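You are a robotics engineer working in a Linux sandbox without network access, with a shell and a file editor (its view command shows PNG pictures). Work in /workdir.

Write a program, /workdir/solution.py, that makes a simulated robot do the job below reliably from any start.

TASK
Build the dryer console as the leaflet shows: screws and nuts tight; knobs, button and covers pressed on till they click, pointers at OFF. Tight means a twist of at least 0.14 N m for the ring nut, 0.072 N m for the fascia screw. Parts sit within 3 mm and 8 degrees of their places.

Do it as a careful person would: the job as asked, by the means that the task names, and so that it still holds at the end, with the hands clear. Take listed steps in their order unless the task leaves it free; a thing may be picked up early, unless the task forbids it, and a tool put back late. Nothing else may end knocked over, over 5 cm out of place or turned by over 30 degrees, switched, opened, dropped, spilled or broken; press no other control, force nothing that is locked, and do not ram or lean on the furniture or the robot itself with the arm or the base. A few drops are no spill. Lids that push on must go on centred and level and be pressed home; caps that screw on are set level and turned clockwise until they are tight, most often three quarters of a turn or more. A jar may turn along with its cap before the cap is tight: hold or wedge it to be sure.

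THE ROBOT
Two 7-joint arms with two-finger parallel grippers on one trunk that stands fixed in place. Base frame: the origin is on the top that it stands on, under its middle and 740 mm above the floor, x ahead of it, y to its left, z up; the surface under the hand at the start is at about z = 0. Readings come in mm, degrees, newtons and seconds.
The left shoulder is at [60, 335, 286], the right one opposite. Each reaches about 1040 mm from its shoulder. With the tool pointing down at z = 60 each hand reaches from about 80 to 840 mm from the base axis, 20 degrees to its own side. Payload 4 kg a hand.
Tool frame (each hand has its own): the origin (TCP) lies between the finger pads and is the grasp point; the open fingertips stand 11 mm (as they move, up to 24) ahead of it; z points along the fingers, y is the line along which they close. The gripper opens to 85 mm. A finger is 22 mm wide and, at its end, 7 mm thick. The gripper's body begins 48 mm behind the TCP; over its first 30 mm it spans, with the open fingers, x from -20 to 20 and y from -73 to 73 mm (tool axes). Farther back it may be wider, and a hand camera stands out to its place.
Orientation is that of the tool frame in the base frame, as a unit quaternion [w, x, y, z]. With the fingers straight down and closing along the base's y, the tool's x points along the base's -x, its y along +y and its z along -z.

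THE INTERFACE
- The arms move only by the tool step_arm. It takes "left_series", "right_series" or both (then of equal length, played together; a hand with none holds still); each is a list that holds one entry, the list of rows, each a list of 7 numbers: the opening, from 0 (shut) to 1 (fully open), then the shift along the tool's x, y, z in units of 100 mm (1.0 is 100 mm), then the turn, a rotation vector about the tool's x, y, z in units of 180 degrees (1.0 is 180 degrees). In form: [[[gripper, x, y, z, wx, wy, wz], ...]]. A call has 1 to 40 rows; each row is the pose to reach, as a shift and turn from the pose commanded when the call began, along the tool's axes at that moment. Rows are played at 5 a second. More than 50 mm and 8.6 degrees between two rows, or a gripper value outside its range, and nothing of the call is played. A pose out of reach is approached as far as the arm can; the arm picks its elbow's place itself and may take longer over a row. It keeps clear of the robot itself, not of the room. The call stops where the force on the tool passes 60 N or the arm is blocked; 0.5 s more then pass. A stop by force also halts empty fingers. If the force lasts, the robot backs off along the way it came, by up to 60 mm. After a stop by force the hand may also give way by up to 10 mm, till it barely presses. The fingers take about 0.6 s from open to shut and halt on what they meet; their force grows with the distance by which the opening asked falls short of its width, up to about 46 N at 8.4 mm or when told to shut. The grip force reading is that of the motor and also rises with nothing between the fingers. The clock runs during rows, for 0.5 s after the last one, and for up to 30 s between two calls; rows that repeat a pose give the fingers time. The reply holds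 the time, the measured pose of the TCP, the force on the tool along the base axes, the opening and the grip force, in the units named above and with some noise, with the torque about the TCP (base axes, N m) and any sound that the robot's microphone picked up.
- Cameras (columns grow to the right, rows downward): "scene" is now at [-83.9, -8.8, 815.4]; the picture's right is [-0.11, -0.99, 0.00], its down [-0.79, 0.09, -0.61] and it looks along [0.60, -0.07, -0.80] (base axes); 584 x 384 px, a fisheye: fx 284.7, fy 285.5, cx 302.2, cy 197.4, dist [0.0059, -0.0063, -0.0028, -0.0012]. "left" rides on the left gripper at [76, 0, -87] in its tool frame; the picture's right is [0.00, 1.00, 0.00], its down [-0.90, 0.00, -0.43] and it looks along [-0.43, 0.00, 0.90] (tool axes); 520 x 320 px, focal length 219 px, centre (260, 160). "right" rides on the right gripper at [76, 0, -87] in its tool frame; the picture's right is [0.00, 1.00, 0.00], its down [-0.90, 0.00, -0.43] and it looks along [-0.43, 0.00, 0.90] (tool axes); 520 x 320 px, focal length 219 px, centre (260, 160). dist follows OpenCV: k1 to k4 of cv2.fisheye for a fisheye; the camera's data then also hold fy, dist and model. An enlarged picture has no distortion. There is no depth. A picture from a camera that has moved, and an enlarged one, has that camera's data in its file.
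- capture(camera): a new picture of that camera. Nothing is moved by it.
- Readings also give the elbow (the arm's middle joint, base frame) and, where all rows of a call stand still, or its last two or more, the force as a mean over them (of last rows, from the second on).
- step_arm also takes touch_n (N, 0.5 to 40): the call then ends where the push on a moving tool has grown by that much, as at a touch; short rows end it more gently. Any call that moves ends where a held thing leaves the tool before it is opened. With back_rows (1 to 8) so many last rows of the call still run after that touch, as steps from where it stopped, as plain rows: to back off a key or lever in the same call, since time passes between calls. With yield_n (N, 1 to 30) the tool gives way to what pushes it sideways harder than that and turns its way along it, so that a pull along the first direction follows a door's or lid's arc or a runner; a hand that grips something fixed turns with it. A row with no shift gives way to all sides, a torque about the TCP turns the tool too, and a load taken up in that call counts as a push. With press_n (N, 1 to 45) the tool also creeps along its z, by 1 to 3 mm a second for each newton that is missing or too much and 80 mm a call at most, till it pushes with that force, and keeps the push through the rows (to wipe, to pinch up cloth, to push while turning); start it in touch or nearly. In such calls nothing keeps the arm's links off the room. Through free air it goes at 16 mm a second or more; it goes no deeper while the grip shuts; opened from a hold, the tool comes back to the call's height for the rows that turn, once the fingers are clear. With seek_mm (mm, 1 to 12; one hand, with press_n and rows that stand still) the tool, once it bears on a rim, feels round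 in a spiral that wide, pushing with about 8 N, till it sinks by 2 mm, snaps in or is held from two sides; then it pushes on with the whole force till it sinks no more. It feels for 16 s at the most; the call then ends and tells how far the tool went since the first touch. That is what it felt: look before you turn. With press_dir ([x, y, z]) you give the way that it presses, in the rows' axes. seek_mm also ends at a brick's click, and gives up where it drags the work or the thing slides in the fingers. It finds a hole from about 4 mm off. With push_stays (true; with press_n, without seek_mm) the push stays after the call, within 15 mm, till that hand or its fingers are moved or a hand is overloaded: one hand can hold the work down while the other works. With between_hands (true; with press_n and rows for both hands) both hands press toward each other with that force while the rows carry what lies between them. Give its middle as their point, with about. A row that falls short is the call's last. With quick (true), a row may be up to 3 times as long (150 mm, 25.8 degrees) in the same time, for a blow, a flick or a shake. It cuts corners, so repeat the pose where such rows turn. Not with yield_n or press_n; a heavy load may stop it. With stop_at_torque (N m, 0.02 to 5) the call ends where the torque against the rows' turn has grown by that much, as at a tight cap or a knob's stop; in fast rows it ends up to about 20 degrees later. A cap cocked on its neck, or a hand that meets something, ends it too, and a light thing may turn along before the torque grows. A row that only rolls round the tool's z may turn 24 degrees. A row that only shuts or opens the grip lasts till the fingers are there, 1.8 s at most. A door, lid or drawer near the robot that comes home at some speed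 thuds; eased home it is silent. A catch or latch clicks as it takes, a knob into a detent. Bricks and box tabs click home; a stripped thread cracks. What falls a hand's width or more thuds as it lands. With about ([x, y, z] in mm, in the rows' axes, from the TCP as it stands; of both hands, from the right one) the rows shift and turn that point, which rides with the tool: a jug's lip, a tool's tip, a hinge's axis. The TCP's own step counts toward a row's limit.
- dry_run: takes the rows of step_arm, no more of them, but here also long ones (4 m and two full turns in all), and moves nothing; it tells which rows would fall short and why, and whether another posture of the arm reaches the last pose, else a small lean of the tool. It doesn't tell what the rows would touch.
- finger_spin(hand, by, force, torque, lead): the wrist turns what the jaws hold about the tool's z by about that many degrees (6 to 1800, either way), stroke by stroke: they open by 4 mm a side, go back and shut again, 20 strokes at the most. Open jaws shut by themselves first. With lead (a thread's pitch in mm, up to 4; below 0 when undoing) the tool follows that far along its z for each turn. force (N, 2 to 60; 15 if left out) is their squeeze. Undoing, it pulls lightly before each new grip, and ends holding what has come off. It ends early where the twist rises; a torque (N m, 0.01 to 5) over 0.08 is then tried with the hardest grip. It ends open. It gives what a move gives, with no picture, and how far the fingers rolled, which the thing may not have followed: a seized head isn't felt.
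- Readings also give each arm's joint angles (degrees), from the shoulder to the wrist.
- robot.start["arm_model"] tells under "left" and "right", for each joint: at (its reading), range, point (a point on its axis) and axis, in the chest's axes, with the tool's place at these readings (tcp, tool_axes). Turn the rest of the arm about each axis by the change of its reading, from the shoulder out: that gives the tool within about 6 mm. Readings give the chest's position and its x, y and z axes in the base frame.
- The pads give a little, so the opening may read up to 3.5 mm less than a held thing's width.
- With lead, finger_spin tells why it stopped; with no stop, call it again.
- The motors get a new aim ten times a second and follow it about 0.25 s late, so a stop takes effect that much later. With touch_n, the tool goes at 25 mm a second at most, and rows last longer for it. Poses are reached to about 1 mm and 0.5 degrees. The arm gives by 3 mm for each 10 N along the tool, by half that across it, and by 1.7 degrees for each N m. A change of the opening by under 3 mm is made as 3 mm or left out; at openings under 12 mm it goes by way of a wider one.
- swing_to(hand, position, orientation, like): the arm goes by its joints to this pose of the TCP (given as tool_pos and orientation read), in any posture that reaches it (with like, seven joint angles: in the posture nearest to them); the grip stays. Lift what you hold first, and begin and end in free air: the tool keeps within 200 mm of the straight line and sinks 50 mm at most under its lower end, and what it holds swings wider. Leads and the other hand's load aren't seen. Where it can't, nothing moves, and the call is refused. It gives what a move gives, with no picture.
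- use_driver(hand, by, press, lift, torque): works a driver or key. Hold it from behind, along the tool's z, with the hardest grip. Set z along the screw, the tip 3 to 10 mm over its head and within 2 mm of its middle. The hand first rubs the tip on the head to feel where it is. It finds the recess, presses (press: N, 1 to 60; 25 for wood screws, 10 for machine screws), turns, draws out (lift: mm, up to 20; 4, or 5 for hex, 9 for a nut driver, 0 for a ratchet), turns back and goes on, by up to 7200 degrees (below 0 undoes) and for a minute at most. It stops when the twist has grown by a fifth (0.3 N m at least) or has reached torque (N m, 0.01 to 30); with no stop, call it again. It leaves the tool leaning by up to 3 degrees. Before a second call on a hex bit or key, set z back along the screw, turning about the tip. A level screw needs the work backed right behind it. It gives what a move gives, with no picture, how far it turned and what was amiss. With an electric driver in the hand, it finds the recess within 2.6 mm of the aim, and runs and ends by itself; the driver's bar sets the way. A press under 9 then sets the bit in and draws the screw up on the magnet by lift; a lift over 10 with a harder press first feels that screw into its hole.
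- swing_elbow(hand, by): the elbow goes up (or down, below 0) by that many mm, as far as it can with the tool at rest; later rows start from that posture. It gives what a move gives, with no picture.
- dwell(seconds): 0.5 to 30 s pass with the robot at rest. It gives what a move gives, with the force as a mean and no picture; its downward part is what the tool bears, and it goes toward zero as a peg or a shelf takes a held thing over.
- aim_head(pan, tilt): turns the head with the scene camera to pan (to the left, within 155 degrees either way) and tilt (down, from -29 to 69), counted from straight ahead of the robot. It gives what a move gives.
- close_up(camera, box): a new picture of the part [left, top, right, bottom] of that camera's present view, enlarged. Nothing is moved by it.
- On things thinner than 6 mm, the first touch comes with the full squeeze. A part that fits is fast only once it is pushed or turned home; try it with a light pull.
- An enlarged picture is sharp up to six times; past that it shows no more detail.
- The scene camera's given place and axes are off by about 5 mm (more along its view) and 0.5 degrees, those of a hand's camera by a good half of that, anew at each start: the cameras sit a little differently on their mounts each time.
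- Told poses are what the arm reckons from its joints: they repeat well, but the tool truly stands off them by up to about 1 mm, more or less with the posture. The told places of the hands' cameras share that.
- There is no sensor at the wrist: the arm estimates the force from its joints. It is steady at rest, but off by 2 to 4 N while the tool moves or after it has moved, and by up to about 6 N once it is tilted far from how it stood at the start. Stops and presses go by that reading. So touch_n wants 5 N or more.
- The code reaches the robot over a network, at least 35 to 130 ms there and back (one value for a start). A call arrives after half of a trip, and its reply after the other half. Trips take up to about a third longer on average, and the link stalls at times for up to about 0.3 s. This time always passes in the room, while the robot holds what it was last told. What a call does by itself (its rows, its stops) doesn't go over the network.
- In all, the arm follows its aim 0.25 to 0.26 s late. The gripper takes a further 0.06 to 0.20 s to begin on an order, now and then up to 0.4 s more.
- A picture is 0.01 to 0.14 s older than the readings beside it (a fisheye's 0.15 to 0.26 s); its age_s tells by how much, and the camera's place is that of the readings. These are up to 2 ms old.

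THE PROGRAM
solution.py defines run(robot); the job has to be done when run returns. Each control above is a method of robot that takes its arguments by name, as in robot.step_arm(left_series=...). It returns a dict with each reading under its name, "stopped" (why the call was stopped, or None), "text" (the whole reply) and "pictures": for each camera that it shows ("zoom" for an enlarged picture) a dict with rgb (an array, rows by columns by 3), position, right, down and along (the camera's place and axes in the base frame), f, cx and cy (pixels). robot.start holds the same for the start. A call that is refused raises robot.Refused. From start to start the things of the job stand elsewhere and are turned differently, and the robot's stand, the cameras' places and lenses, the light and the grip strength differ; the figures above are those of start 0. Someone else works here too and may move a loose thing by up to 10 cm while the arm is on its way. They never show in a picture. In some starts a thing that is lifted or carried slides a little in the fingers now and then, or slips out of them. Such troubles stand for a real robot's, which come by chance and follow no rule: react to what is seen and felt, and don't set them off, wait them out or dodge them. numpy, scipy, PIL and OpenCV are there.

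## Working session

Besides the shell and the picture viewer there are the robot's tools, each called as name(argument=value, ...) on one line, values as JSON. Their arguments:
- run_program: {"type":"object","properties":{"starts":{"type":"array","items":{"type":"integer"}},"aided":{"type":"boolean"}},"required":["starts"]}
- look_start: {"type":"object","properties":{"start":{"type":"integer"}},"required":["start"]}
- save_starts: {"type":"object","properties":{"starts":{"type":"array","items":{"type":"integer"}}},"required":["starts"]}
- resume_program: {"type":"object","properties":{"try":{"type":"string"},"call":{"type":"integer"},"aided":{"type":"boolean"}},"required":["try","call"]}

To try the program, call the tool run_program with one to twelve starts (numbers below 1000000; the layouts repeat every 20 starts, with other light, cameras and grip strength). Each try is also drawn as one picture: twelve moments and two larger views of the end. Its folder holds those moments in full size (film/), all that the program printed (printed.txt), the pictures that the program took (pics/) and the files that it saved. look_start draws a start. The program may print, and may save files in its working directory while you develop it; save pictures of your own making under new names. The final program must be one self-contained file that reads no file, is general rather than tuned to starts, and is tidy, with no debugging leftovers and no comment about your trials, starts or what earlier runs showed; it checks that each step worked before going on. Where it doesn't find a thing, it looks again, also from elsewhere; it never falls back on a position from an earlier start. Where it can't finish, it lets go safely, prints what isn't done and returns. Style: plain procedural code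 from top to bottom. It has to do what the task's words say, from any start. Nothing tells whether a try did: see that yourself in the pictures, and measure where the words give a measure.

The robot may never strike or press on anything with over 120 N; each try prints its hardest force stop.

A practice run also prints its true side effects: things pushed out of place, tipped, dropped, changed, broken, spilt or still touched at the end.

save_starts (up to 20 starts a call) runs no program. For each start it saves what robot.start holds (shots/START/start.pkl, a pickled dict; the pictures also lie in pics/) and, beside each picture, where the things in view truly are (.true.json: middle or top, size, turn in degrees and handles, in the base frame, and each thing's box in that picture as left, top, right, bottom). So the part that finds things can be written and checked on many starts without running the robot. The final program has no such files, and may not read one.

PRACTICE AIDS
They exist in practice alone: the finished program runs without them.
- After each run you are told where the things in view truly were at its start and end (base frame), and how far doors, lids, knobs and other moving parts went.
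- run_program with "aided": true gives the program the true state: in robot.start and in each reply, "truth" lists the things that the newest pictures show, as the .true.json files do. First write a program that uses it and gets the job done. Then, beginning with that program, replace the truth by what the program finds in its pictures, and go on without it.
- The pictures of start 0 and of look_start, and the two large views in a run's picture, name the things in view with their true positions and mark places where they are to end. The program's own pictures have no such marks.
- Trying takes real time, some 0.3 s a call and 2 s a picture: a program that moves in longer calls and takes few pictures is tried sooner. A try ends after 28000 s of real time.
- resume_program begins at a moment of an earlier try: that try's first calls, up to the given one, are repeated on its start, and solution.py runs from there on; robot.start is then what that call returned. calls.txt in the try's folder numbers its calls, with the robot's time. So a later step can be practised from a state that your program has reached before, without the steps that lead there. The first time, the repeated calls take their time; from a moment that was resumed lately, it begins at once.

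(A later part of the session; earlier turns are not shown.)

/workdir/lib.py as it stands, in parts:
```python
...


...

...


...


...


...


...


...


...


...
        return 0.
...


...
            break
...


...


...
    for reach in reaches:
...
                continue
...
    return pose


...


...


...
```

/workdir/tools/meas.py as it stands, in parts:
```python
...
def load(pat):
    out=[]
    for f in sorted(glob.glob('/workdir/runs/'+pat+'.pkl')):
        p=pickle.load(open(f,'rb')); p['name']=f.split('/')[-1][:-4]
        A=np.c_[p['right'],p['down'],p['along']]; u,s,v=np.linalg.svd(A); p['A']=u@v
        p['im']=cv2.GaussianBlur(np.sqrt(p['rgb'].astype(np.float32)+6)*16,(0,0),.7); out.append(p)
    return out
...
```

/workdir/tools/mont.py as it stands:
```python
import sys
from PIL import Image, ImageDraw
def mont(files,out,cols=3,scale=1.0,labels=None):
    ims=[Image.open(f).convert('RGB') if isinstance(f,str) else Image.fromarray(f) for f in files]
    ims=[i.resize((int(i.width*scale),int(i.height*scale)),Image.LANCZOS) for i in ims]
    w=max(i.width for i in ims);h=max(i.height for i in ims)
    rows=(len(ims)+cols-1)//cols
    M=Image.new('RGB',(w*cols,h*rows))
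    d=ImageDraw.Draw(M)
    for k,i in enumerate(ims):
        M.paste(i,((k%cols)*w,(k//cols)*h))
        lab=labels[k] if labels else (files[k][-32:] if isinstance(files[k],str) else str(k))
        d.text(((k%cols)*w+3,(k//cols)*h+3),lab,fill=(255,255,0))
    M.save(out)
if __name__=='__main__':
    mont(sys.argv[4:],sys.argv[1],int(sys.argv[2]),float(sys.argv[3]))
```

```bash
cd /workdir; mkdir -p src; cat > src/a_geom.py <<'E'
"""Builds the dryer console as its leaflet shows.

Lengths are in mm, angles in degrees, forces in N. A pose is a 4 x 4 matrix. Every part has its origin
in the middle of its foot; its x runs along the console toward the start button, its y toward OFF.
"""
import cv2
import numpy as np
from scipy.spatial.transform import Rotation

HANDS = ("left", "right")
SHOULDER = {"left": np.array([60., 335., 286.]), "right": np.array([60., -335., 286.])}
UPPER_ARM, FOREARM, WRIST_TO_TCP = 420.8, 314.4, 309.5
DOWN = np.diag([-1., 1., -1., 1.])

READINGS = {}   # the newest readings of the robot
GRIP = {}       # the opening last asked of each hand
MOUNT = {}      # each hand camera's pose in its tool frame: as told, and as measured
PLACE = {}      # where each thing was last seen
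RANDOM = np.random.default_rng(0)


class Trouble(Exception):
    """A step could not be done."""


# ---------------------------------------------------------------- poses

def shift(x=0., y=0., z=0.):
    pose = np.eye(4)
    pose[:3, 3] = x, y, z
    return pose


def turn(x=0., y=0., z=0.):
    pose = np.eye(4)
    pose[:3, :3] = Rotation.from_rotvec([x, y, z], degrees=True).as_matrix()
    return pose


def inverse(pose):
    return np.linalg.inv(pose)


def carry(pose, points):
    return np.asarray(points, float) @ pose[:3, :3].T + pose[:3, 3]


def as_vector(pose):
    return np.r_[pose[:3, 3], Rotation.from_matrix(pose[:3, :3]).as_rotvec(degrees=True)]


def as_pose(vector):
    return shift(*vector[:3]) @ turn(*vector[3:])


def wrap(angle, period=360.):
    return (angle + period / 2) % period - period / 2


def bearing(vector):
    return np.degrees(np.arctan2(vector[1], vector[0]))


def yaw_of(pose):
    return bearing(pose[:3, 0])


def tilt_of(pose):
    return np.degrees(np.arccos(np.clip(pose[2, 2], -1, 1)))


def upright(point, yaw):
    return shift(*point) @ turn(z=yaw)


def apart(a, b):
    return np.linalg.norm(a[:2, 3] - b[:2, 3])


def raised(pose, by):
    return shift(z=by) @ pose


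E
cat > src/b_shapes.py <<'E'
# ---------------------------------------------------------------- shapes
# An edge is a row of points with their directions. Blocks and drums hide what lies behind them.

def line(a, b, step=2.5, margin=1.2):
    a, b = np.array(a, float), np.array(b, float)
    length = np.linalg.norm(b - a)
    along = np.linspace(margin, length - margin, max(2, int(length / step)))
    return np.c_[a + np.outer(along, b - a) / length, np.tile((b - a) / length, (len(along), 1))]


def frame(hx, hy, z, x=0., y=0., step=2.5, margin=1.2):
    corners = [(x - hx, y - hy, z), (x + hx, y - hy, z), (x + hx, y + hy, z), (x - hx, y + hy, z)]
    return np.vstack([line(corners[i - 1], corners[i], step, margin) for i in range(4)])


def ring(r, z, x=0., y=0., step=2.):
    a = np.linspace(0, 2 * np.pi, max(12, int(2 * np.pi * r / step)), endpoint=False)
    return np.c_[x + r * np.cos(a), y + r * np.sin(a), z + 0 * a, -np.sin(a), np.cos(a), 0 * a]


def cage(hx, hy, z0, z1):
    posts = [line((x, y, z0), (x, y, z1), 4.) for x in (-hx, hx) for y in (-hy, hy)]
    return np.vstack([frame(hx, hy, z0, step=4.), frame(hx, hy, z1)] + posts)


def make_shape(edges, blocks=(), drums=(), face=0., period=360., size=20., colour=None, dabs=()):
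    """face: height of the edges that it is searched by; period: the turn after which it looks the same."""
    return dict(edges=np.vstack(edges), blocks=list(blocks), drums=list(drums), face=face, period=period,
                size=size, colour=colour, dabs=np.array(dabs, float).reshape(-1, 3))


def dabs_round(r, z):
    return ring(r, z, step=9.)[:, :3]


def tip_length(width):
    """How far the fingertips stand ahead of the TCP at this opening."""
    return np.sqrt(57.15 ** 2 - (width / 2 - 5.9) ** 2) - 32.75


def gripper_blocks(width):
    half, tip = width / 2, tip_length(width)
    blocks = [(-38, 38, -42, 42, -160, -62), (-20, 20, -74, 74, -80, -46)]
    for x, inner, outer, back, front in ((11.8, half - .3, half + 7.3, tip - 40, tip),
                                         (11.8, half + 5, half + 17, tip - 45, tip - 8),
                                         (16, half, half + 28, tip - 70, tip - 35),
                                         (20.5, min(half, 6 + half / 2), half + 24, -62, tip - 48)):
        blocks += [(-x, x, inner, outer, back, front), (-x, x, -outer, -inner, back, front)]
    return blocks


def finger_shape(width):
    """The outline that the two fingertips show to the hand's camera, in the tool frame."""
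    tip, edges = tip_length(width), []
    for side in (-1, 1):
        inner, outer = side * width / 2, side * (width / 2 + 6.5)
        edges += [line((10.27, inner, tip - 2.4), (10.27, outer, tip - 2.4), .3),
                  line((11, outer, tip - 4), (11, outer, tip - 14), .8),
                  line((6, inner, tip), (-6, inner, tip), 1.), line((-11, inner, tip - 4), (-11, inner, tip - 31), 1.5)]
        a = np.radians(np.linspace(100, 170, 6))
        edges.append(np.c_[5 * np.cos(a) - 6, inner + 0 * a, tip - 5 + 5 * np.sin(a), -np.sin(a), 0 * a, np.cos(a)])
    return make_shape(edges)


SEAT_X = {"timer switch": -155.2, "heat switch": -82., "signal switch": -8.8,
          "buzzer": 48.2, "time display": 108.1, "start switch": 168.1}
ROTARY = ("timer switch", "heat switch", "signal switch")
SCREW_X = (212., -212.)
TRAY_Z, FLOOR_Z, POCKET_Z, RIM_Z, FASCIA_Z, REST_Z = 4., 4., 13.5, 33., 38., 16.


def housing_shape():
    edges = [frame(229.8, 35.7, RIM_Z, step=4.), frame(198.2, 26.3, RIM_Z, step=4.)]
    edges += [line((-230, y, 3.8), (230, y, 3.8), 8.) for y in (-47.8, 47.8)]
    edges += [ring(2.78, RIM_Z, x, step=1.) for x in SCREW_X]
    edges += [ring(r, 13.4, SEAT_X["buzzer"], step=3.) for r in (11.34, 14.6)]
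    pockets = [(name, 17.25, 17.25) for name in ROTARY] + [("time display", 22.3, 14.25), ("start switch", 11.3, 11.3)]
    for name, hx, hy in pockets:
        edges += [frame(hx + wall, hy + wall, z, SEAT_X[name], step=3., margin=2.) for wall, z in ((0, 13.2), (3.3, 13.4))]
    edges += [frame(13.15, 13.15, 3.9, SEAT_X[name], step=3.) for name in ROTARY]
    walls = [(-230, 230, 26.2, 35.8, 0, RIM_Z), (-230, 230, -35.8, -26.2, 0, RIM_Z),
             (198.1, 230, -35.8, 35.8, 0, RIM_Z), (-230, -198.1, -35.8, 35.8, 0, RIM_Z)]
    return make_shape(edges, walls, face=RIM_Z, period=180., size=235., colour="dark",
                      dabs=[(x, y, RIM_Z) for x in range(-220, 221, 20) for y in (-31, 31)])


def fascia_shape():
    edges = [frame(222, 29, 5, step=4.), frame(18, 10, 5, SEAT_X["time display"]), ring(5, 5, SEAT_X["start switch"], step=1.5)]
    edges += [ring(6.7, 5, SEAT_X[name], step=1.5) for name in ROTARY] + [ring(3, 5, x, step=1.) for x in SCREW_X]
    return make_shape(edges, [(-222, 222, -29, 29, 0, 5)], face=5., period=180., size=225., colour="cream",
                      dabs=[(x, y, 5) for x in range(-210, 211, 20) for y in (-15, 15)])


def switch_shape(colour):
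    edges = [cage(16.8, 16.8, .25, 27.8), ring(5.5, 43), ring(2.3, 56), frame(6.2, 3, 16.2, y=19.8)]
    return make_shape(edges, [(-16.9, 16.9, -16.9, 16.9, 0, 27.9), (-6.3, 6.3, 16, 23, 4, 16.3)],
                      [(0, 0, 6, 28, 42.5), (0, 0, 3, 43, 55.3)], 27.8, 90., 26., colour, dabs_round(13, 28))


def tray_shape(hx, hy, z):
    return make_shape([frame(hx - d, hy - d, z, step=6., margin=12.) for d in (0., 3.)], face=z, period=180., size=190.)


SHAPES = {
    "housing": housing_shape(),
    "fascia": fascia_shape(),
    "timer switch": switch_shape("white"),
    "heat switch": switch_shape("blue"),
    "signal switch": switch_shape("green"),
    "buzzer": make_shape([ring(10.95, .2), ring(10.95, 25), ring(2, 26)], [], [(0, 0, 11, 0, 25)],
                         25., 0., 12., "orange", dabs_round(7, 26)),
    "time display": make_shape([cage(21.8, 13.7, .25, 27.8), frame(16.05, 7.05, 33.1, step=1.5)],
                               [(-21.9, 21.9, -13.9, 13.9, 0, 27.9), (-17.4, 17.4, -9.2, 9.2, 28, 33), (-6.3, 6.3, 13, 20, 4, 16.3)],
                               [], 30.5, 180., 27., "dark", [(x, y, 28) for x in (-20, -10, 0, 10, 20) for y in (-11.5, 11.5)]),
    "start switch": make_shape([cage(10.8, 10.8, .25, 27.8), ring(3.6, 43)], [(-10.9, 10.9, -10.9, 10.9, 0, 27.9)],
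                               [(0, 0, 4, 28, 42.5)], 27.8, 90., 16., "red", dabs_round(8, 28)),
    "end cover": make_shape([frame(17.8, 39.8, 21.75)] + [line((x, -36, 12.5), (x, 36, 12.5), 5.) for x in (-17.8, 17.8)]
                            + [line((-17.8, y, .2), (17.8, y, .2), 4.) for y in (-39.8, 39.8)]
                            + [line((x, y, 0), (x, y, 22), 4.) for x in (-17.8, 17.8) for y in (-39.8, 39.8)],
                            [(-17.9, 17.9, -39.9, 39.9, 12.4, 21.9), (-17.9, 17.9, 36.7, 39.9, 0, 21.9), (-17.9, 17.9, -39.9, -36.7, 0, 21.9)],
                            [], 21.75, 180., 45., "dark", [(x, y, 22) for x in (-10, 10) for y in (-30, -15, 0, 15, 30)]),
    "ring nut": make_shape([ring(10.7, .1), ring(10.7, 8), ring(6.6, 8)], [], [(0, 0, 10.7, 0, 8)], 8., 0., 12., "grey", dabs_round(8.7, 8)),
    "control knob": make_shape([ring(17, .1), ring(17, 8), ring(15, 25)], [], [(0, 0, 17, 0, 8), (0, 0, 15, 8, 25)],
                               25., 0., 19., "dark", dabs_round(10, 26)),
    "start button": make_shape([ring(11, .1), ring(11, 11.5), ring(9.6, 13)], [], [(0, 0, 11, 0, 11.5)],
                               12., 0., 12., "green", dabs_round(6, 13)),
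    "fascia screw": make_shape([ring(4.4, 10, step=1.), ring(4.4, 13.5, step=1.)], [], [(0, 0, 4.4, 10, 13.5), (0, 0, 2.4, .5, 10)],
                               14., 360., 10., "grey"),
    "knob tray": tray_shape(95, 165, 18.),
    "switch tray": tray_shape(90, 165, 12.),
}


E
cat > src/c_motion.py <<'E'
# ---------------------------------------------------------------- moving the arms

def note(reply):
    READINGS.update({key: value for key, value in reply.items() if key.startswith(HANDS)})
    return reply


def tool(hand):
    w, x, y, z = READINGS[hand + "_orientation"]
    pose = shift(*READINGS[hand + "_tool_pos"])
    pose[:3, :3] = Rotation.from_quat([x, y, z, w]).as_matrix()
    return pose


def opening(hand):
    return READINGS[hand + "_grip_width"]


def azimuth(hand, point):
    return bearing(np.asarray(point)[:2] - SHOULDER[hand][:2])


def hand_pose(point, yaw, lean=(0., 0.)):
    """Fingers down; at yaw 180 the camera is on the far side. lean is a level rotation vector."""
    return shift(*point) @ turn(*lean) @ turn(z=yaw) @ DOWN


def hand_terms(hand, pose):
    """Point, yaw and lean of a pose, the yaw counted so that no move passes the wrist's end stop."""
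    axis = np.cross([0, 0, -1.], pose[:3, 2])
    lean = axis[:2] / max(np.linalg.norm(axis), 1e-9) * tilt_of(pose @ DOWN)
    yaw = yaw_of(turn(*-lean) @ pose @ DOWN)
    ahead = azimuth(hand, carry(pose, [0, 0, -WRIST_TO_TCP]))
    return np.r_[pose[:3, 3], ahead + (yaw - ahead) % 360, lean]


def slack(hand, pose):
    """How far a pose lies within the arm's reach with the elbow up: the least margin, in mm or degrees."""
    span = carry(pose, [0, 0, -WRIST_TO_TCP]) - SHOULDER[hand]
    length = np.linalg.norm(span)
    margin = min(728 - length, length - 270)
    if margin < 0:
        return margin
    along = span / length
    up = np.array([0, 0, 1.]) - along[2] * along
    back = (length ** 2 + FOREARM ** 2 - UPPER_ARM ** 2) / (2 * length)
    forearm = (back * along - np.sqrt(FOREARM ** 2 - back ** 2) * up / np.linalg.norm(up)) / FOREARM
    bend = np.degrees(np.arccos(forearm @ pose[:3, 2]))
    outward = forearm - (forearm @ pose[:3, 2]) * pose[:3, 2]
    roll = np.degrees(np.arccos(np.clip(outward @ pose[:3, 0] / np.linalg.norm(outward), -1, 1)))
    return min(margin, 115 - bend, bend - 15, 150 - roll)


def play(robot, hand, poses, **options):
    """Plays poses that are given in the tool's present frame."""
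    rows = [[GRIP[hand] / 85] + (as_vector(pose) / [100, 100, 100, 180, 180, 180]).tolist() for pose in poses]
    return note(robot.step_arm(**{hand + "_series": [rows]}, **options))


def move(robot, hand, *goals, grip=None, step=45., swing=8., rest=0, **options):
    """Goes through the goals in straight lines, by at most step mm and swing degrees a row."""
    if grip is not None:
        GRIP[hand] = float(np.clip(grip, 0, 85))
    here, path = hand_terms(hand, tool(hand)), []
    for goal in goals:
        there = hand_terms(hand, goal)
        way = there - here
        count = int(max(np.linalg.norm(way[:3]) / step, (abs(way[3]) + np.linalg.norm(way[4:])) / swing)) + 1
        path += [here + way * (i + 1) / count for i in range(count)]
        here = there
    path += [here] * rest
    while True:
        start, count = hand_terms(hand, tool(hand)), 1
        while count < min(40, len(path)) and abs(path[count][3] - start[3]) < 150:
            count += 1
        back = inverse(tool(hand))
        reply = play(robot, hand, [back @ hand_pose(t[:3], t[3], t[4:]) for t in path[:count]], **options)
        path = path[count:]
        if not path or reply["stopped"] or "out of reach" in reply["text"]:
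            return reply


def set_grip(robot, hand, width, rows=1):
    GRIP[hand] = float(np.clip(width, 0, 85))
    play(robot, hand, [np.eye(4)] * rows)
    return opening(hand)


def unfold(robot, hand, pose):
    """Brings the arm to a pose with its elbow up and its wrist in the middle of its range."""
    sign = 1 if hand == "right" else -1
    like = [float(sign * azimuth(hand, pose[:3, 3])), 30., 0., 60., 0., 90., 0.]
    x, y, z, w = Rotation.from_matrix(pose[:3, :3]).as_quat().tolist()
    return note(robot.swing_to(hand=hand, position=pose[:3, 3].tolist(), orientation=[w, x, y, z], like=like))


E
cat > src/d_vision.py <<'E'
# ---------------------------------------------------------------- pictures

def camera_pose(picture):
    u, _, v = np.linalg.svd(np.c_[picture["right"], picture["down"], picture["along"]])
    pose = shift(*picture["position"])
    pose[:3, :3] = u @ v
    return pose


def make_view(picture, hand):
    """A picture with the measured pose of its camera; covers lists what stands in the way."""
    pose = camera_pose(picture) @ inverse(MOUNT[hand]["told"])
    return dict(rgb=picture["rgb"], f=picture["f"], centre=np.array([picture["cx"], picture["cy"]]), tool=pose,
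                camera=pose @ MOUNT[hand]["true"], covers=[(pose, dict(blocks=gripper_blocks(opening(hand)), drums=[]))],
                image=cv2.GaussianBlur(np.sqrt(picture["rgb"].astype(np.float32) + 6) * 16, (0, 0), .8), fields={})


def snap(robot, hand, target=None, zoom=1.):
    """A picture from a hand's camera, enlarged round a point in the room."""
    if target is None:
        return make_view(robot.capture(camera=hand)["pictures"][hand], hand)
    point = carry(inverse(tool(hand) @ MOUNT[hand]["true"]), target)
    size, half = MOUNT[hand]["size"], MOUNT[hand]["size"] / 2 / zoom
    middle = np.clip(point[:2] / max(point[2], 1) * MOUNT[hand]["f"] + size / 2, half, size - half)
    reply = robot.close_up(camera=hand, box=np.r_[middle - half, middle + half].round().tolist())
    return make_view(reply["pictures"]["zoom"], hand)


def panorama(robot, hand):
    """The camera's whole view at twice its size, put together from four enlarged quarters."""
    w, h = MOUNT[hand]["size"] / 2
    tiles = [[robot.close_up(camera=hand, box=[x, y, x + w, y + h])["pictures"]["zoom"] for x in (0, w)] for y in (0, h)]
    rgb = np.vstack([np.hstack([tile["rgb"] for tile in row]) for row in tiles])
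    return make_view(dict(tiles[0][0], rgb=rgb), hand)


def project(view, points):
    seen = carry(inverse(view["camera"]), points)
    return seen[..., :2] / np.maximum(seen[..., 2:], 1) * view["f"] + view["centre"]


def sample(image, pixels, kind=cv2.INTER_LINEAR):
    return cv2.remap(image, (pixels - .5).astype(np.float32), None, kind)


def scale_at(view, pose):
    """Pixels for each mm."""
    return view["f"] / max(carry(inverse(view["camera"]), pose[:3, 3])[2], 60)


def hidden(points, eye, shape, inset=.4):
    ray = eye - points
    ray[abs(ray) < 1e-9] = 1e-9
    result = np.zeros(len(points), bool)
    for block in shape["blocks"]:
        a, b = (np.array(block[0::2]) + inset - points) / ray, (np.array(block[1::2]) - inset - points) / ray
        result |= np.maximum(np.minimum(a, b).max(1), 0) < np.minimum(np.maximum(a, b).min(1), 1)
    for x, y, r, z0, z1 in shape["drums"]:
        span = np.sort(np.clip((np.array([z0 + inset, z1 - inset]) - points[:, 2:]) / ray[:, 2:], 0, 1))
        offset = points[:, :2] - [x, y]
        nearest = np.clip(-(offset * ray[:, :2]).sum(1) / (ray[:, :2] ** 2).sum(1), span[:, 0], span[:, 1])
        result |= (span[:, 1] > span[:, 0]) & (np.linalg.norm(offset + nearest[:, None] * ray[:, :2], axis=1) < r - inset)
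    return result


def in_sight(view, points, border=5):
    pixels = project(view, points)
    result = (pixels > border).all(1) & (pixels < np.array(view["rgb"].shape[1::-1]) - border).all(1)
    for pose, shape in view["covers"]:
        back = inverse(pose)
        result &= ~hidden(carry(back, points), carry(back, view["camera"][:3, 3]), shape, -.3)
    return result


def outline(shape, eye):
    """The edges of a shape that face an eye, with the flanks of its drums."""
    edges = [shape["edges"]]
    for x, y, r, z0, z1 in shape["drums"]:
        spread = np.arccos(min(r / np.hypot(eye[0] - x, eye[1] - y), 1.))
        for a in np.arctan2(eye[1] - y, eye[0] - x) + np.array([-spread, spread]):
            foot = np.array([x + r * np.cos(a), y + r * np.sin(a), 0])
            edges.append(line(foot + [0, 0, z0], foot + [0, 0, z1], min(2., r / 3), .6))
    edges = np.vstack(edges)
    return edges[~hidden(edges[:, :3], eye, shape)]


def visible_edges(view, shape, pose):
    """Points of the shape that the view shows, with their pixels and the edges' normals there."""
    edges = outline(shape, carry(inverse(pose), view["camera"][:3, 3]))
    edges = edges[in_sight(view, carry(pose, edges[:, :3]))]
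    pixels = project(view, carry(pose, edges[:, :3]))
    along = project(view, carry(pose, edges[:, :3] + .1 * edges[:, 3:])) - pixels
    along /= np.linalg.norm(along, axis=1, keepdims=True) + 1e-12
    return edges[:, :3], pixels, along[:, ::-1] * [-1, 1]


def doubled(normals):
    return np.stack([normals[..., 0] ** 2 - normals[..., 1] ** 2, 2 * normals[..., 0] * normals[..., 1]], -1)


def edge_field(image):
    """Thin edges, each pixel a vector of up to unit length at twice the angle of the edge's normal."""
    gx, gy = (cv2.Sobel(image, cv2.CV_32F, *order, scale=1 / 8) for order in ((1, 0), (0, 1)))
    field = np.dstack([(gx * gx - gy * gy).sum(2), 2 * (gx * gy).sum(2)])
    power = np.linalg.norm(field, axis=2) + 1e-6
    angle = np.arctan2(field[..., 1], field[..., 0]) / 2
    grid, normal = np.dstack(np.indices(power.shape)[::-1]) + .5, np.dstack([np.cos(angle), np.sin(angle)])
    crest = (power >= sample(power, grid + normal)) & (power > sample(power, grid - normal))
    return field * (crest * np.clip((np.sqrt(power) - 1.5) / 4, 0, 1) / power)[..., None].astype(np.float32)


def spread(field, blur):
    return cv2.GaussianBlur(field, (0, 0), blur) * np.float32(2.5 * blur)


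def field_of(view, blur):
    fields = view["fields"]
    if 0 not in fields:
        fields[0] = edge_field(view["image"])
    if blur not in fields:
        fields[blur] = spread(fields[0], blur)
    return fields[blur]


# ---------------------------------------------------------------- fitting shapes to pictures

def match(view, shape, pose):
    """The share of a shape's visible edges that the picture bears out, 0 to 1."""
    _, pixels, normals = visible_edges(view, shape, pose)
    if len(pixels) < 15:
        return 0.
    blur = float(np.clip(np.round(.4 * scale_at(view, pose), 1), 1., 2.))
    return float(np.clip((sample(field_of(view, blur), pixels[None])[0] * doubled(normals)).sum(1), 0, 1).mean())


def explore(view, shape, pose, sigma):
    """The best of many poses that are drawn round the given one, sigma being their spread."""
    best, width = np.zeros(6), np.array(sigma, float)
    for blur_mm in (1., .6, .4):
        points, _, normals = visible_edges(view, shape, pose @ as_pose(best))
        if len(points) < 15:
            break
        chosen = RANDOM.permutation(len(points))[:250]
        trials = best + np.vstack([np.zeros(6), RANDOM.normal(size=(900, 6)) * width])
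        turns = Rotation.from_rotvec(trials[:, 3:], degrees=True).as_matrix()
        pixels = project(view, carry(pose, points[chosen] @ turns.transpose(0, 2, 1) + trials[:, None, :3]))
        blur = float(max(1., np.round(blur_mm * scale_at(view, pose))))
        agreement = (sample(field_of(view, blur), pixels) * doubled(normals[chosen])).sum(2)
        score = np.clip(agreement, -.3, 1).mean(1) - .002 * ((trials / sigma) ** 2).sum(1)
        best, width = trials[score.argmax()], width * .35
    return pose @ as_pose(best)


def nearest_edges(view, pixels, normals, reach):
    """How far along each normal the picture has an edge, and how sure that is."""
    steps = np.arange(-np.ceil(reach) - 1, np.ceil(reach) + 1.1, .5)
    across = pixels[:, None] + steps[:, None] * normals[:, None]
    profile = sum(sample(view["image"], across + side * normals[:, None, ::-1] * [1, -1], cv2.INTER_CUBIC)
                  for side in (-1.5, 0, 1.5)) / 3
    slope = np.linalg.norm(profile[:, 2:] - profile[:, :-2], axis=2)
    before, here, after = slope[:, :-2], slope[:, 1:-1], slope[:, 2:]
    peaks = here * ((here >= after) & (here > before))
    index = np.arange(len(pixels)), (np.sqrt(peaks) * np.exp(-(steps[2:-2] / reach) ** 2)).argmax(1)
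    bend = np.minimum(before[index] - 2 * here[index] + after[index], -1e-6)
    return steps[2:-2][index[1]] + np.clip(.25 * (before - after)[index] / bend, -.5, .5), np.clip((peaks[index] - 2) / 6, 0, 1)


def refine(sights, pose, prior, sigma, reaches=(1.2, .8, .5, .5), noise=.3):
    """Least squares on the edges of (view, shape) pairs, with a pull toward the prior pose."""
    nudges = [as_pose(.01 * row) for row in np.eye(6)]
    for reach in reaches:
        slopes, errors, weights, limits = [np.zeros((0, 6))], [[]], [[]], [[]]
        for view, shape in sights:
            points, pixels, normals = visible_edges(view, shape, pose)
            if len(points) < 8:
                continue
            scale = scale_at(view, pose @ shift(*points.mean(0)))
            reach_px = max(reach * scale, 1.5)
            offsets, sure = nearest_edges(view, pixels, normals, reach_px)
            moved = [((project(view, carry(pose @ nudge, points)) - pixels) * normals).sum(1) for nudge in nudges]
            slopes.append(np.transpose(moved) / .01 / scale)
            errors.append(offsets / scale)
            weights.append(sure / noise ** 2)
            limits.append(np.full(len(points), .35 * reach_px / scale))
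        slopes, errors, weights, limits = map(np.concatenate, (slopes, errors, weights, limits))
        pull, drift, change = np.array(sigma, float) ** -2, as_vector(inverse(prior) @ pose), np.zeros(6)
        for _ in range(6):
            trust = weights / (1 + ((errors - slopes @ change) / limits) ** 2)
            change = np.linalg.solve(slopes.T @ (slopes * trust[:, None]) + np.diag(pull), slopes.T @ (trust * errors) - pull * drift)
        pose = pose @ as_pose(change)
    return pose


def fit(view, shape, prior, sigma):
    """The pose of a shape that stands near the prior one, and how well it matches."""
    pose = refine([(view, shape)], explore(view, shape, prior, sigma), prior, sigma)
    return pose, match(view, shape, pose)


def calibrate(robot, hand):
    """Measures how the camera sits on its hand, from the outline of the hand's own fingers."""
    picture = robot.start["pictures"][hand]
    told = inverse(tool(hand)) @ camera_pose(picture)
    told[:3, :3] = (turn(y=-25.5) @ turn(z=90))[:3, :3]
    MOUNT[hand] = dict(told=told, true=told, f=picture["f"], size=np.array(picture["rgb"].shape[1::-1], float))


def finger_sights(robot, hand):
    sights = []
    for width, zoom in ((85, 2.6), (30, 5.)):
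        width = set_grip(robot, hand, width, 2) if abs(width - opening(hand)) > 1 else opening(hand)
        view = snap(robot, hand, carry(tool(hand), [0, 0, tip_length(width) - 8]), zoom)
        view.update(camera=np.eye(4), covers=[])
        shape, back = finger_shape(width), inverse(MOUNT[hand]["told"])
        edges = shape["edges"]
        sights.append((view, make_shape([np.c_[carry(back, edges[:, :3]), edges[:, 3:] @ back[:3, :3].T]])))
    return sights


E
cat > src/z_dev.py <<'E'


# ================================================================ development only
import pickle as _pickle, time as _time
class Logged:
    def __init__(self, robot):
        self._r, self.start, self.Refused, self.n, self.t0 = robot, robot.start, robot.Refused, 0, _time.time()
        self.f = open("log.txt", "a")
    def say(self, *a):
        print(*a, file=self.f, flush=True)
    def __getattr__(self, name):
        def call(**k):
            self.n += 1
            try:
                r = getattr(self._r, name)(**k)
            except self.Refused as e:
                self.say(self.n, name, "REFUSED", e); raise
            h = k.get("hand") or k.get("camera") or ("left" if "left_series" in k else "right")
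            opt = {a: b for a, b in k.items() if not a.endswith("_series") and a not in ("hand", "position", "orientation", "like", "camera")}
            if h + "_tool_pos" in r:
                extra = [f"{a}:{b}" for a, b in r.items() if not a.startswith(("left_", "right_", "chest", "head pan")) and "joints allow" not in a and a not in ("text", "time", "stopped", "truth", "pictures") and not a.startswith("stopped")]
                self.say(self.n, f"t={r['time']} rt={_time.time() - self.t0:.0f}", name, h[0], len(k[h + "_series"][0]) if h + "_series" in k else "", opt or "", r[h + "_tool_pos"], "F", r[h + "_force"], "w", r[h + "_grip_width"], r[h + "_finger_force"], "j", [round(j) for j in r[h + "_joint angles"]], ("STOP " + r["stopped"][:90]) if r["stopped"] else "", *extra)
            else:
                self.say(self.n, name, h[0], opt or "")
            return r
        return call
def keep(name, thing):
    def strip(t):
        if isinstance(t, dict): return {k: strip(v) for k, v in t.items() if k not in ("image", "fields")}
        if isinstance(t, (list, tuple)): return type(t)(strip(v) for v in t)
        return t
    _pickle.dump(strip(thing), open(name + ".pkl", "wb"))
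E
cat > src/t_survey.py <<'E'
def run(robot):
    robot=Logged(robot); note(robot.start)
    for h in HANDS:
        GRIP[h]=85.; calibrate(robot,h)
    out={}
    for h in HANDS:
        if h=='left':
            unfold(robot,h,hand_pose((560,230,300),180,(0,-10)))
    unfold(robot,'right',hand_pose((600,-400,300),180,(0,-10)))
    out['right_pan']=panorama(robot,'right')
    move(robot,'left',hand_pose((580,130,260),180,(0,-10)))
    out['left_pan']=panorama(robot,'left')
    move(robot,'left',hand_pose((430,130,200),180,(0,-10)))
    out['left_pan2']=panorama(robot,'left')
    out['left_fing']=finger_sights(robot,'left')
    move(robot,'right',hand_pose((610,-540,200),180,(0,-10)))
    out['right_pan2']=panorama(robot,'right')
    out['right_fing']=finger_sights(robot,'right')
    out['mount']=MOUNT
    keep('survey',out)
E
cat > build.sh <<'E'
#!/bin/bash
cd /workdir/src; cat [a-r]_*.py > ../lib.py; cat ../lib.py "$@" > ../solution.py; python3 -m py_compile ../solution.py
E
chmod +x build.sh; ./build.sh z_dev.py t_survey.py; python3 -c "
from lib import *
print((turn(y=-25.5) @ turn(z=90)).round(3).T, tip_length(np.array([85.1,36,10,0])))
print(hand_terms('left',hand_pose((560,230,300),170,(3,-10))), slack('left',hand_pose((560,230,300),180,(0,-10))),hand_pose((560,230,300),180,(0,-10))[:3,2])"
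```

```text
[[ 0.     1.     0.     0.   ]
 [-0.903  0.    -0.431  0.   ]
 [-0.431  0.     0.903  0.   ]
 [ 0.     0.     0.     1.   ]] [11.10088369 23.10438658 24.39291295 24.09463475]
[560. 230. 300. 170.   3. -10.] 48.20478892328859 [ 0.17364818  0.         -0.98480775]
```

run_program(starts=[0,9,17], aided=true)

```text
start 0: the program ran to its end; ended at 27 s after 27 calls; force stops 0; side effects: none; picture: runs/008_start0/film.png
truly, at the start (base frame, mm): console housing middle [508.0, -134.0, 17.0], turned 99.0 degrees; timer switch middle [632.0, -508.0, 32.0], turned 96.0 degrees; heat switch middle [560.0, -515.0, 32.0], turned 96.0 degrees; signal switch middle [704.0, -500.0, 32.0], turned 96.0 degrees; buzzer middle [697.0, -415.0, 17.0], turned 96.0 degrees; time display middle [623.0, -423.0, 21.0], turned 96.0 degrees; start switch middle [554.0, -431.0, 26.0], turned 96.0 degrees; console fascia middle [673.0, -126.0, 19.0], turned 93.0 degrees; ring nut middle [628.0, 233.0, 8.0], turned 95.0 degrees; control knob middle [632.0, 177.0, 17.0], turned 95.0 degrees; ring nut middle [562.0, 228.0, 8.0], turned 95.0 degrees; control knob middle [566.0, 171.0, 17.0], turned 95.0 degrees; ring nut middle [496.0, 223.0, 8.0], turned 95.0 degrees; control knob middle [501.0, 166.0, 17.0], turned 95.0 degrees; start button middle [412.0, 203.0, 11.0], turned 38.0 degrees; fascia screw middle [304.0, 197.0, 4.0], turned -21.0 degrees
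truly, at the end (base frame, mm): console housing middle [508.0, -134.0, 17.0], turned 99.0 degrees; timer switch middle [632.0, -508.0, 32.0], turned 96.0 degrees; heat switch middle [560.0, -515.0, 32.0], turned 96.0 degrees; signal switch middle [704.0, -500.0, 32.0], turned 96.0 degrees; buzzer middle [697.0, -415.0, 17.0], turned 96.0 degrees; time display middle [623.0, -423.0, 21.0], turned 96.0 degrees; start switch middle [554.0, -431.0, 26.0], turned 96.0 degrees; console fascia middle [673.0, -126.0, 19.0], turned 93.0 degrees; ring nut middle [628.0, 233.0, 8.0], turned 95.0 degrees; control knob middle [632.0, 177.0, 17.0], turned 95.0 degrees; ring nut middle [562.0, 228.0, 8.0], turned 95.0 degrees; control knob middle [566.0, 171.0, 17.0], turned 95.0 degrees; ring nut middle [496.0, 223.0, 8.0], turned 95.0 degrees; control knob middle [501.0, 166.0, 17.0], turned 95.0 degrees; start button middle [412.0, 203.0, 11.0], turned 38.0 degrees; fascia screw middle [304.0, 197.0, 4.0], turned -21.0 degrees

start 9: the program ran to its end; ended at 28 s after 27 calls; force stops 0; side effects: none; picture: runs/008_start9/film.png
truly, at the start (base frame, mm): console housing middle [464.0, -285.0, 17.0], turned 93.0 degrees; timer switch middle [598.0, -673.0, 32.0], turned 92.0 degrees; heat switch middle [526.0, -675.0, 32.0], turned 92.0 degrees; signal switch middle [670.0, -671.0, 32.0], turned 92.0 degrees; buzzer middle [670.0, -586.0, 17.0], turned 92.0 degrees; time display middle [595.0, -588.0, 21.0], turned 92.0 degrees; start switch middle [526.0, -590.0, 26.0], turned 92.0 degrees; console fascia middle [631.0, -241.0, 19.0], turned 96.0 degrees; ring nut middle [650.0, 95.0, 8.0], turned 92.0 degrees; control knob middle [652.0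, 38.0, 17.0], turned 92.0 degrees; ring nut middle [584.0, 93.0, 8.0], turned 92.0 degrees; control knob middle [586.0, 36.0, 17.0], turned 92.0 degrees; ring nut middle [518.0, 91.0, 8.0], turned 92.0 degrees; control knob middle [520.0, 34.0, 17.0], turned 92.0 degrees; start button middle [404.0, 17.0, 11.0], turned 97.0 degrees; fascia screw middle [259.0, -34.0, 4.0], turned -76.0 degrees
truly, at the end (base frame, mm): console housing middle [464.0, -285.0, 17.0], turned 93.0 degrees; timer switch middle [598.0, -673.0, 32.0], turned 92.0 degrees; heat switch middle [526.0, -675.0, 32.0], turned 92.0 degrees; signal switch middle [670.0, -671.0, 32.0], turned 92.0 degrees; buzzer middle [670.0, -586.0, 17.0], turned 92.0 degrees; time display middle [595.0, -588.0, 21.0], turned 92.0 degrees; start switch middle [526.0, -590.0, 26.0], turned 92.0 degrees; console fascia middle [631.0, -241.0, 19.0], turned 96.0 degrees; ring nut middle [650.0, 95.0, 8.0], turned 92.0 degrees; control knob middle [652.0, 38.0, 17.0], turned 92.0 degrees; ring nut middle [584.0, 93.0, 8.0], turned 92.0 degrees; control knob middle [586.0, 36.0, 17.0], turned 92.0 degrees; ring nut middle [518.0, 91.0, 8.0], turned 92.0 degrees; control knob middle [520.0, 34.0, 17.0], turned 92.0 degrees; start button middle [404.0, 17.0, 11.0], turned 97.0 degrees; fascia screw middle [259.0, -34.0, 4.0], turned -76.0 degrees

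start 17: the program ran to its end; ended at 25 s after 27 calls; force stops 0; side effects: none; picture: runs/008_start17/film.png
truly, at the start (base frame, mm): console housing middle [471.0, -171.0, 17.0], turned 91.0 degrees; timer switch middle [592.0, -562.0, 32.0], turned 90.0 degrees; heat switch middle [520.0, -562.0, 32.0], turned 90.0 degrees; signal switch middle [664.0, -562.0, 32.0], turned 90.0 degrees; buzzer middle [667.0, -477.0, 17.0], turned 90.0 degrees; time display middle [592.0, -477.0, 21.0], turned 90.0 degrees; start switch middle [523.0, -477.0, 26.0], turned 90.0 degrees; console fascia middle [681.0, -169.0, 19.0], turned 86.0 degrees; ring nut middle [684.0, 189.0, 8.0], turned 84.0 degrees; control knob middle [678.0, 132.0, 17.0], turned 84.0 degrees; ring nut middle [618.0, 195.0, 8.0], turned 84.0 degrees; control knob middle [613.0, 139.0, 17.0], turned 84.0 degrees; ring nut middle [553.0, 202.0, 8.0], turned 84.0 degrees; control knob middle [547.0, 145.0, 17.0], turned 84.0 degrees; start button middle [483.0, 180.0, 11.0], turned 55.0 degrees; fascia screw middle [361.0, 202.0, 4.0], turned -15.0 degrees
truly, at the end (base frame, mm): console housing middle [471.0, -171.0, 17.0], turned 91.0 degrees; timer switch middle [592.0, -562.0, 32.0], turned 90.0 degrees; heat switch middle [520.0, -562.0, 32.0], turned 90.0 degrees; signal switch middle [664.0, -562.0, 32.0], turned 90.0 degrees; buzzer middle [667.0, -477.0, 17.0], turned 90.0 degrees; time display middle [592.0, -477.0, 21.0], turned 90.0 degrees; start switch middle [523.0, -477.0, 26.0], turned 90.0 degrees; console fascia middle [681.0, -169.0, 19.0], turned 86.0 degrees; ring nut middle [684.0, 189.0, 8.0], turned 84.0 degrees; control knob middle [678.0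, 132.0, 17.0], turned 84.0 degrees; ring nut middle [618.0, 195.0, 8.0], turned 84.0 degrees; control knob middle [613.0, 139.0, 17.0], turned 84.0 degrees; ring nut middle [553.0, 202.0, 8.0], turned 84.0 degrees; control knob middle [547.0, 145.0, 17.0], turned 84.0 degrees; start button middle [483.0, 180.0, 11.0], turned 55.0 degrees; end cover middle [434.0, -559.0, 15.0], turned 90.0 degrees
```

```bash
cd /workdir; for d in runs/007* runs/009*; do grep -v close_up $d/log.txt; done; ls -ld --time-style=full-iso runs/00[789]*/solution.py runs/00[789]*/survey.pkl | cut -c30-
```

```text
7359 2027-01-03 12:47:34.150769617 +0000 runs/008_start0/solution.py
7488 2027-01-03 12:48:23.026603495 +0000 runs/008_start0/survey.pkl
7359 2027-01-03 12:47:34.519549950 +0000 runs/008_start17/solution.py
7488 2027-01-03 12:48:15.847435340 +0000 runs/008_start17/survey.pkl
7359 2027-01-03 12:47:34.539766845 +0000 runs/008_start9/solution.py
7488 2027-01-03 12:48:23.162860663 +0000 runs/008_start9/survey.pklgrep: runs/007*/log.txt: No such file or directory
grep: runs/009*/log.txt: No such file or directory
```

```bash
cd /workdir
grep -v close_up runs/008_start17/log.txt; python3 - <<'E'
import pickle,sys
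sys.path.insert(0,'tools')
from mont import mont
s=pickle.load(open('runs/008_start9/survey.pkl','rb'))
mont([s[k]['rgb'] for k in ('left_pan','right_pan','left_pan2','right_pan2')],'view/a.png',2,.8)
E
```

```text
1 t=9.1 rt=12 swing_to l   [560.4, 229.9, 299.6] F [0.8, -0.3, 1.3] w 85.2 0.1 j [-1, 23, -20, 82, 11, 67, -20] 
2 t=15.7 rt=20 swing_to r   [600.1, -400.0, 300.5] F [-0.2, 1.7, 0.5] w 85.2 0.0 j [1, 26, 16, 75, -10, 70, 15] 
7 t=17.2 rt=24 step_arm l 3  [579.8, 130.4, 259.9] F [0.7, 0.3, 1.2] w 85.2 0.1 j [12, 31, -18, 76, 15, 66, -33] 
12 t=19.1 rt=29 step_arm l 4  [430.4, 129.3, 200.4] F [0.7, -1.0, 1.0] w 85.2 0.0 j [17, 18, -19, 109, 16, 47, -45] 
18 t=21.1 rt=33 step_arm l 2  [430.3, 129.5, 200.1] F [0.6, -0.9, 1.1] w 30.4 0.0 j [17, 18, -19, 109, 16, 47, -45] 
20 t=22.6 rt=35 step_arm r 4  [610.5, -540.4, 200.6] F [-0.7, 0.8, 2.0] w 85.2 0.1 j [-15, 36, 14, 77, -15, 59, 32] 
26 t=24.6 rt=40 step_arm r 2  [609.8, -540.5, 200.2] F [0.1, 0.5, 1.6] w 29.6 0.0 j [-15, 36, 14, 77, -14, 59, 32] 
```

View /workdir/view/a.png

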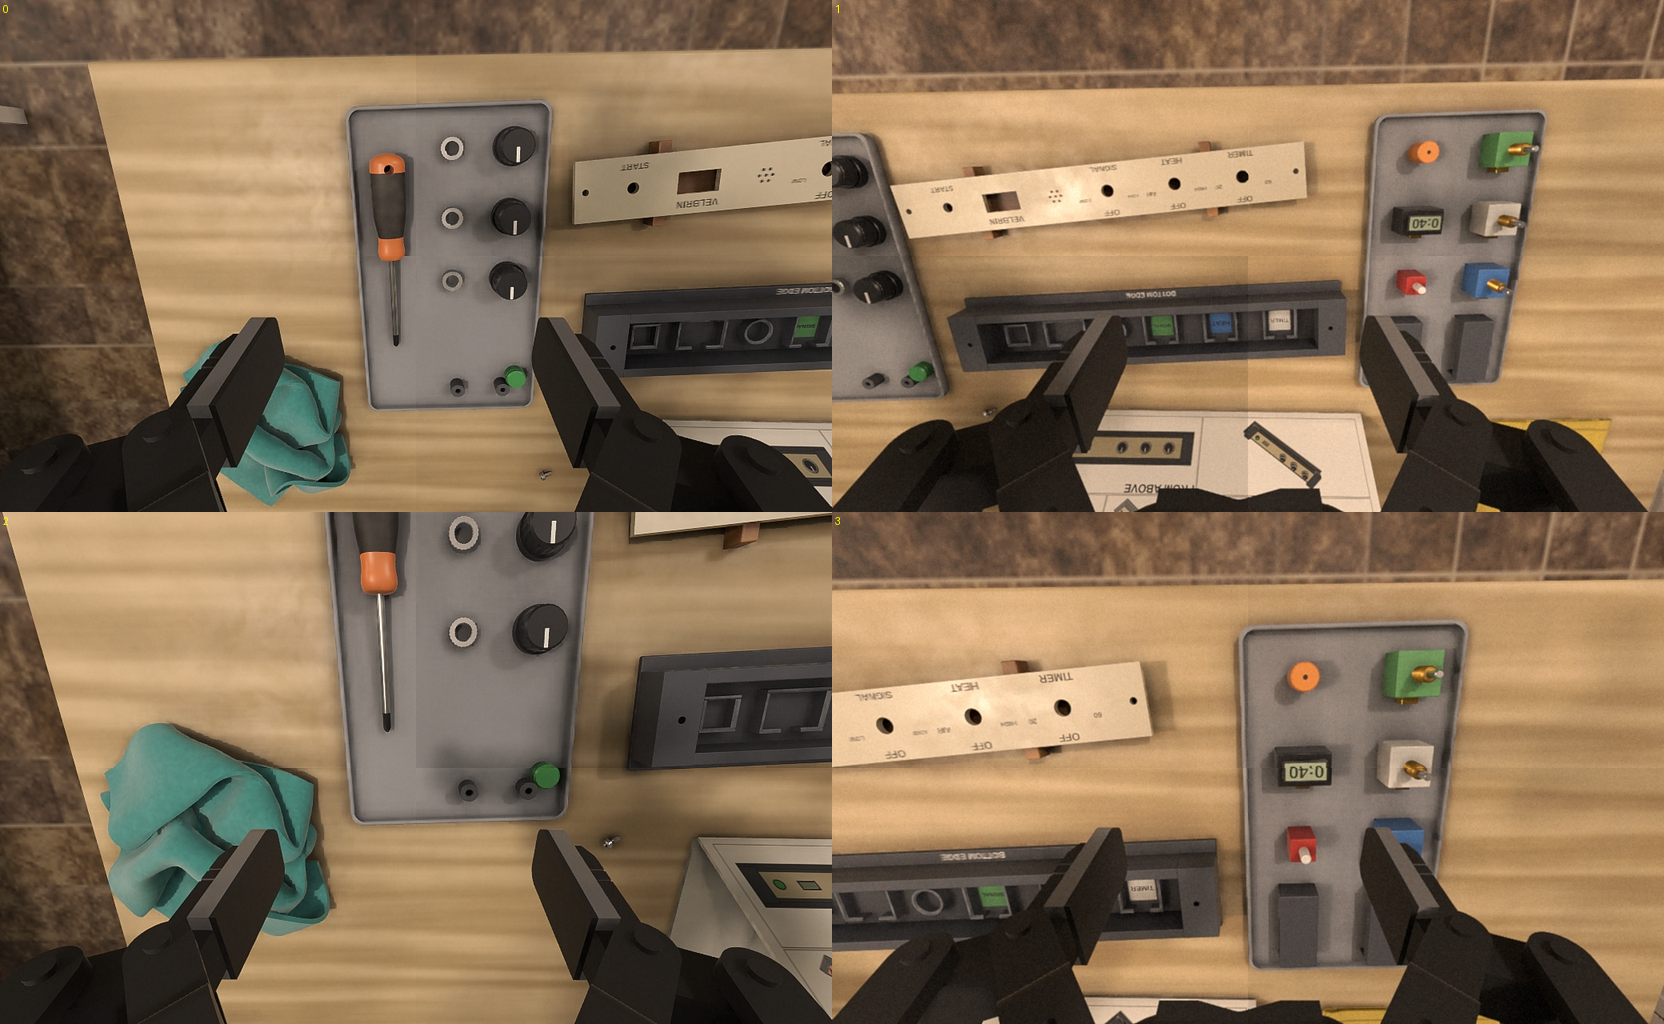

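```bash
cd /workdir; cat > src/t_survey.py <<'E'
def run(robot):
    robot=Logged(robot); note(robot.start)
    for h in HANDS:
        GRIP[h]=85.; calibrate(robot,h)
    out={}
    unfold(robot,'left',hand_pose((540,230,310),180,(0,-10)))
    unfold(robot,'right',hand_pose((520,-330,310),180,(0,-10)))
    out['right_pan']=panorama(robot,'right')
    move(robot,'right',hand_pose((520,-560,220),180,(0,-10)))
    out['right_pan2']=panorama(robot,'right')
    out['right_fing']=finger_sights(robot,'right')
    move(robot,'left',hand_pose((520,130,240),180,(0,-10)))
    out['left_pan']=panorama(robot,'left')
    move(robot,'left',hand_pose((340,100,310),180,(0,-10)))
    out['left_pan2']=panorama(robot,'left')
    out['left_fing']=finger_sights(robot,'left')
    move(robot,'left',hand_pose((540,400,310),180,(0,-10)))
    robot.aim_head(pan=10,tilt=62)
    out['scene']=robot.capture(camera='scene')['pictures']['scene']
    out['scene_zoom']=robot.close_up(camera='scene',box=[205,130,399,258])['pictures']['zoom']
    out['mount']=MOUNT
    keep('survey',out)
E
./build.sh z_dev.py t_survey.py
```

```text
(no output)
```

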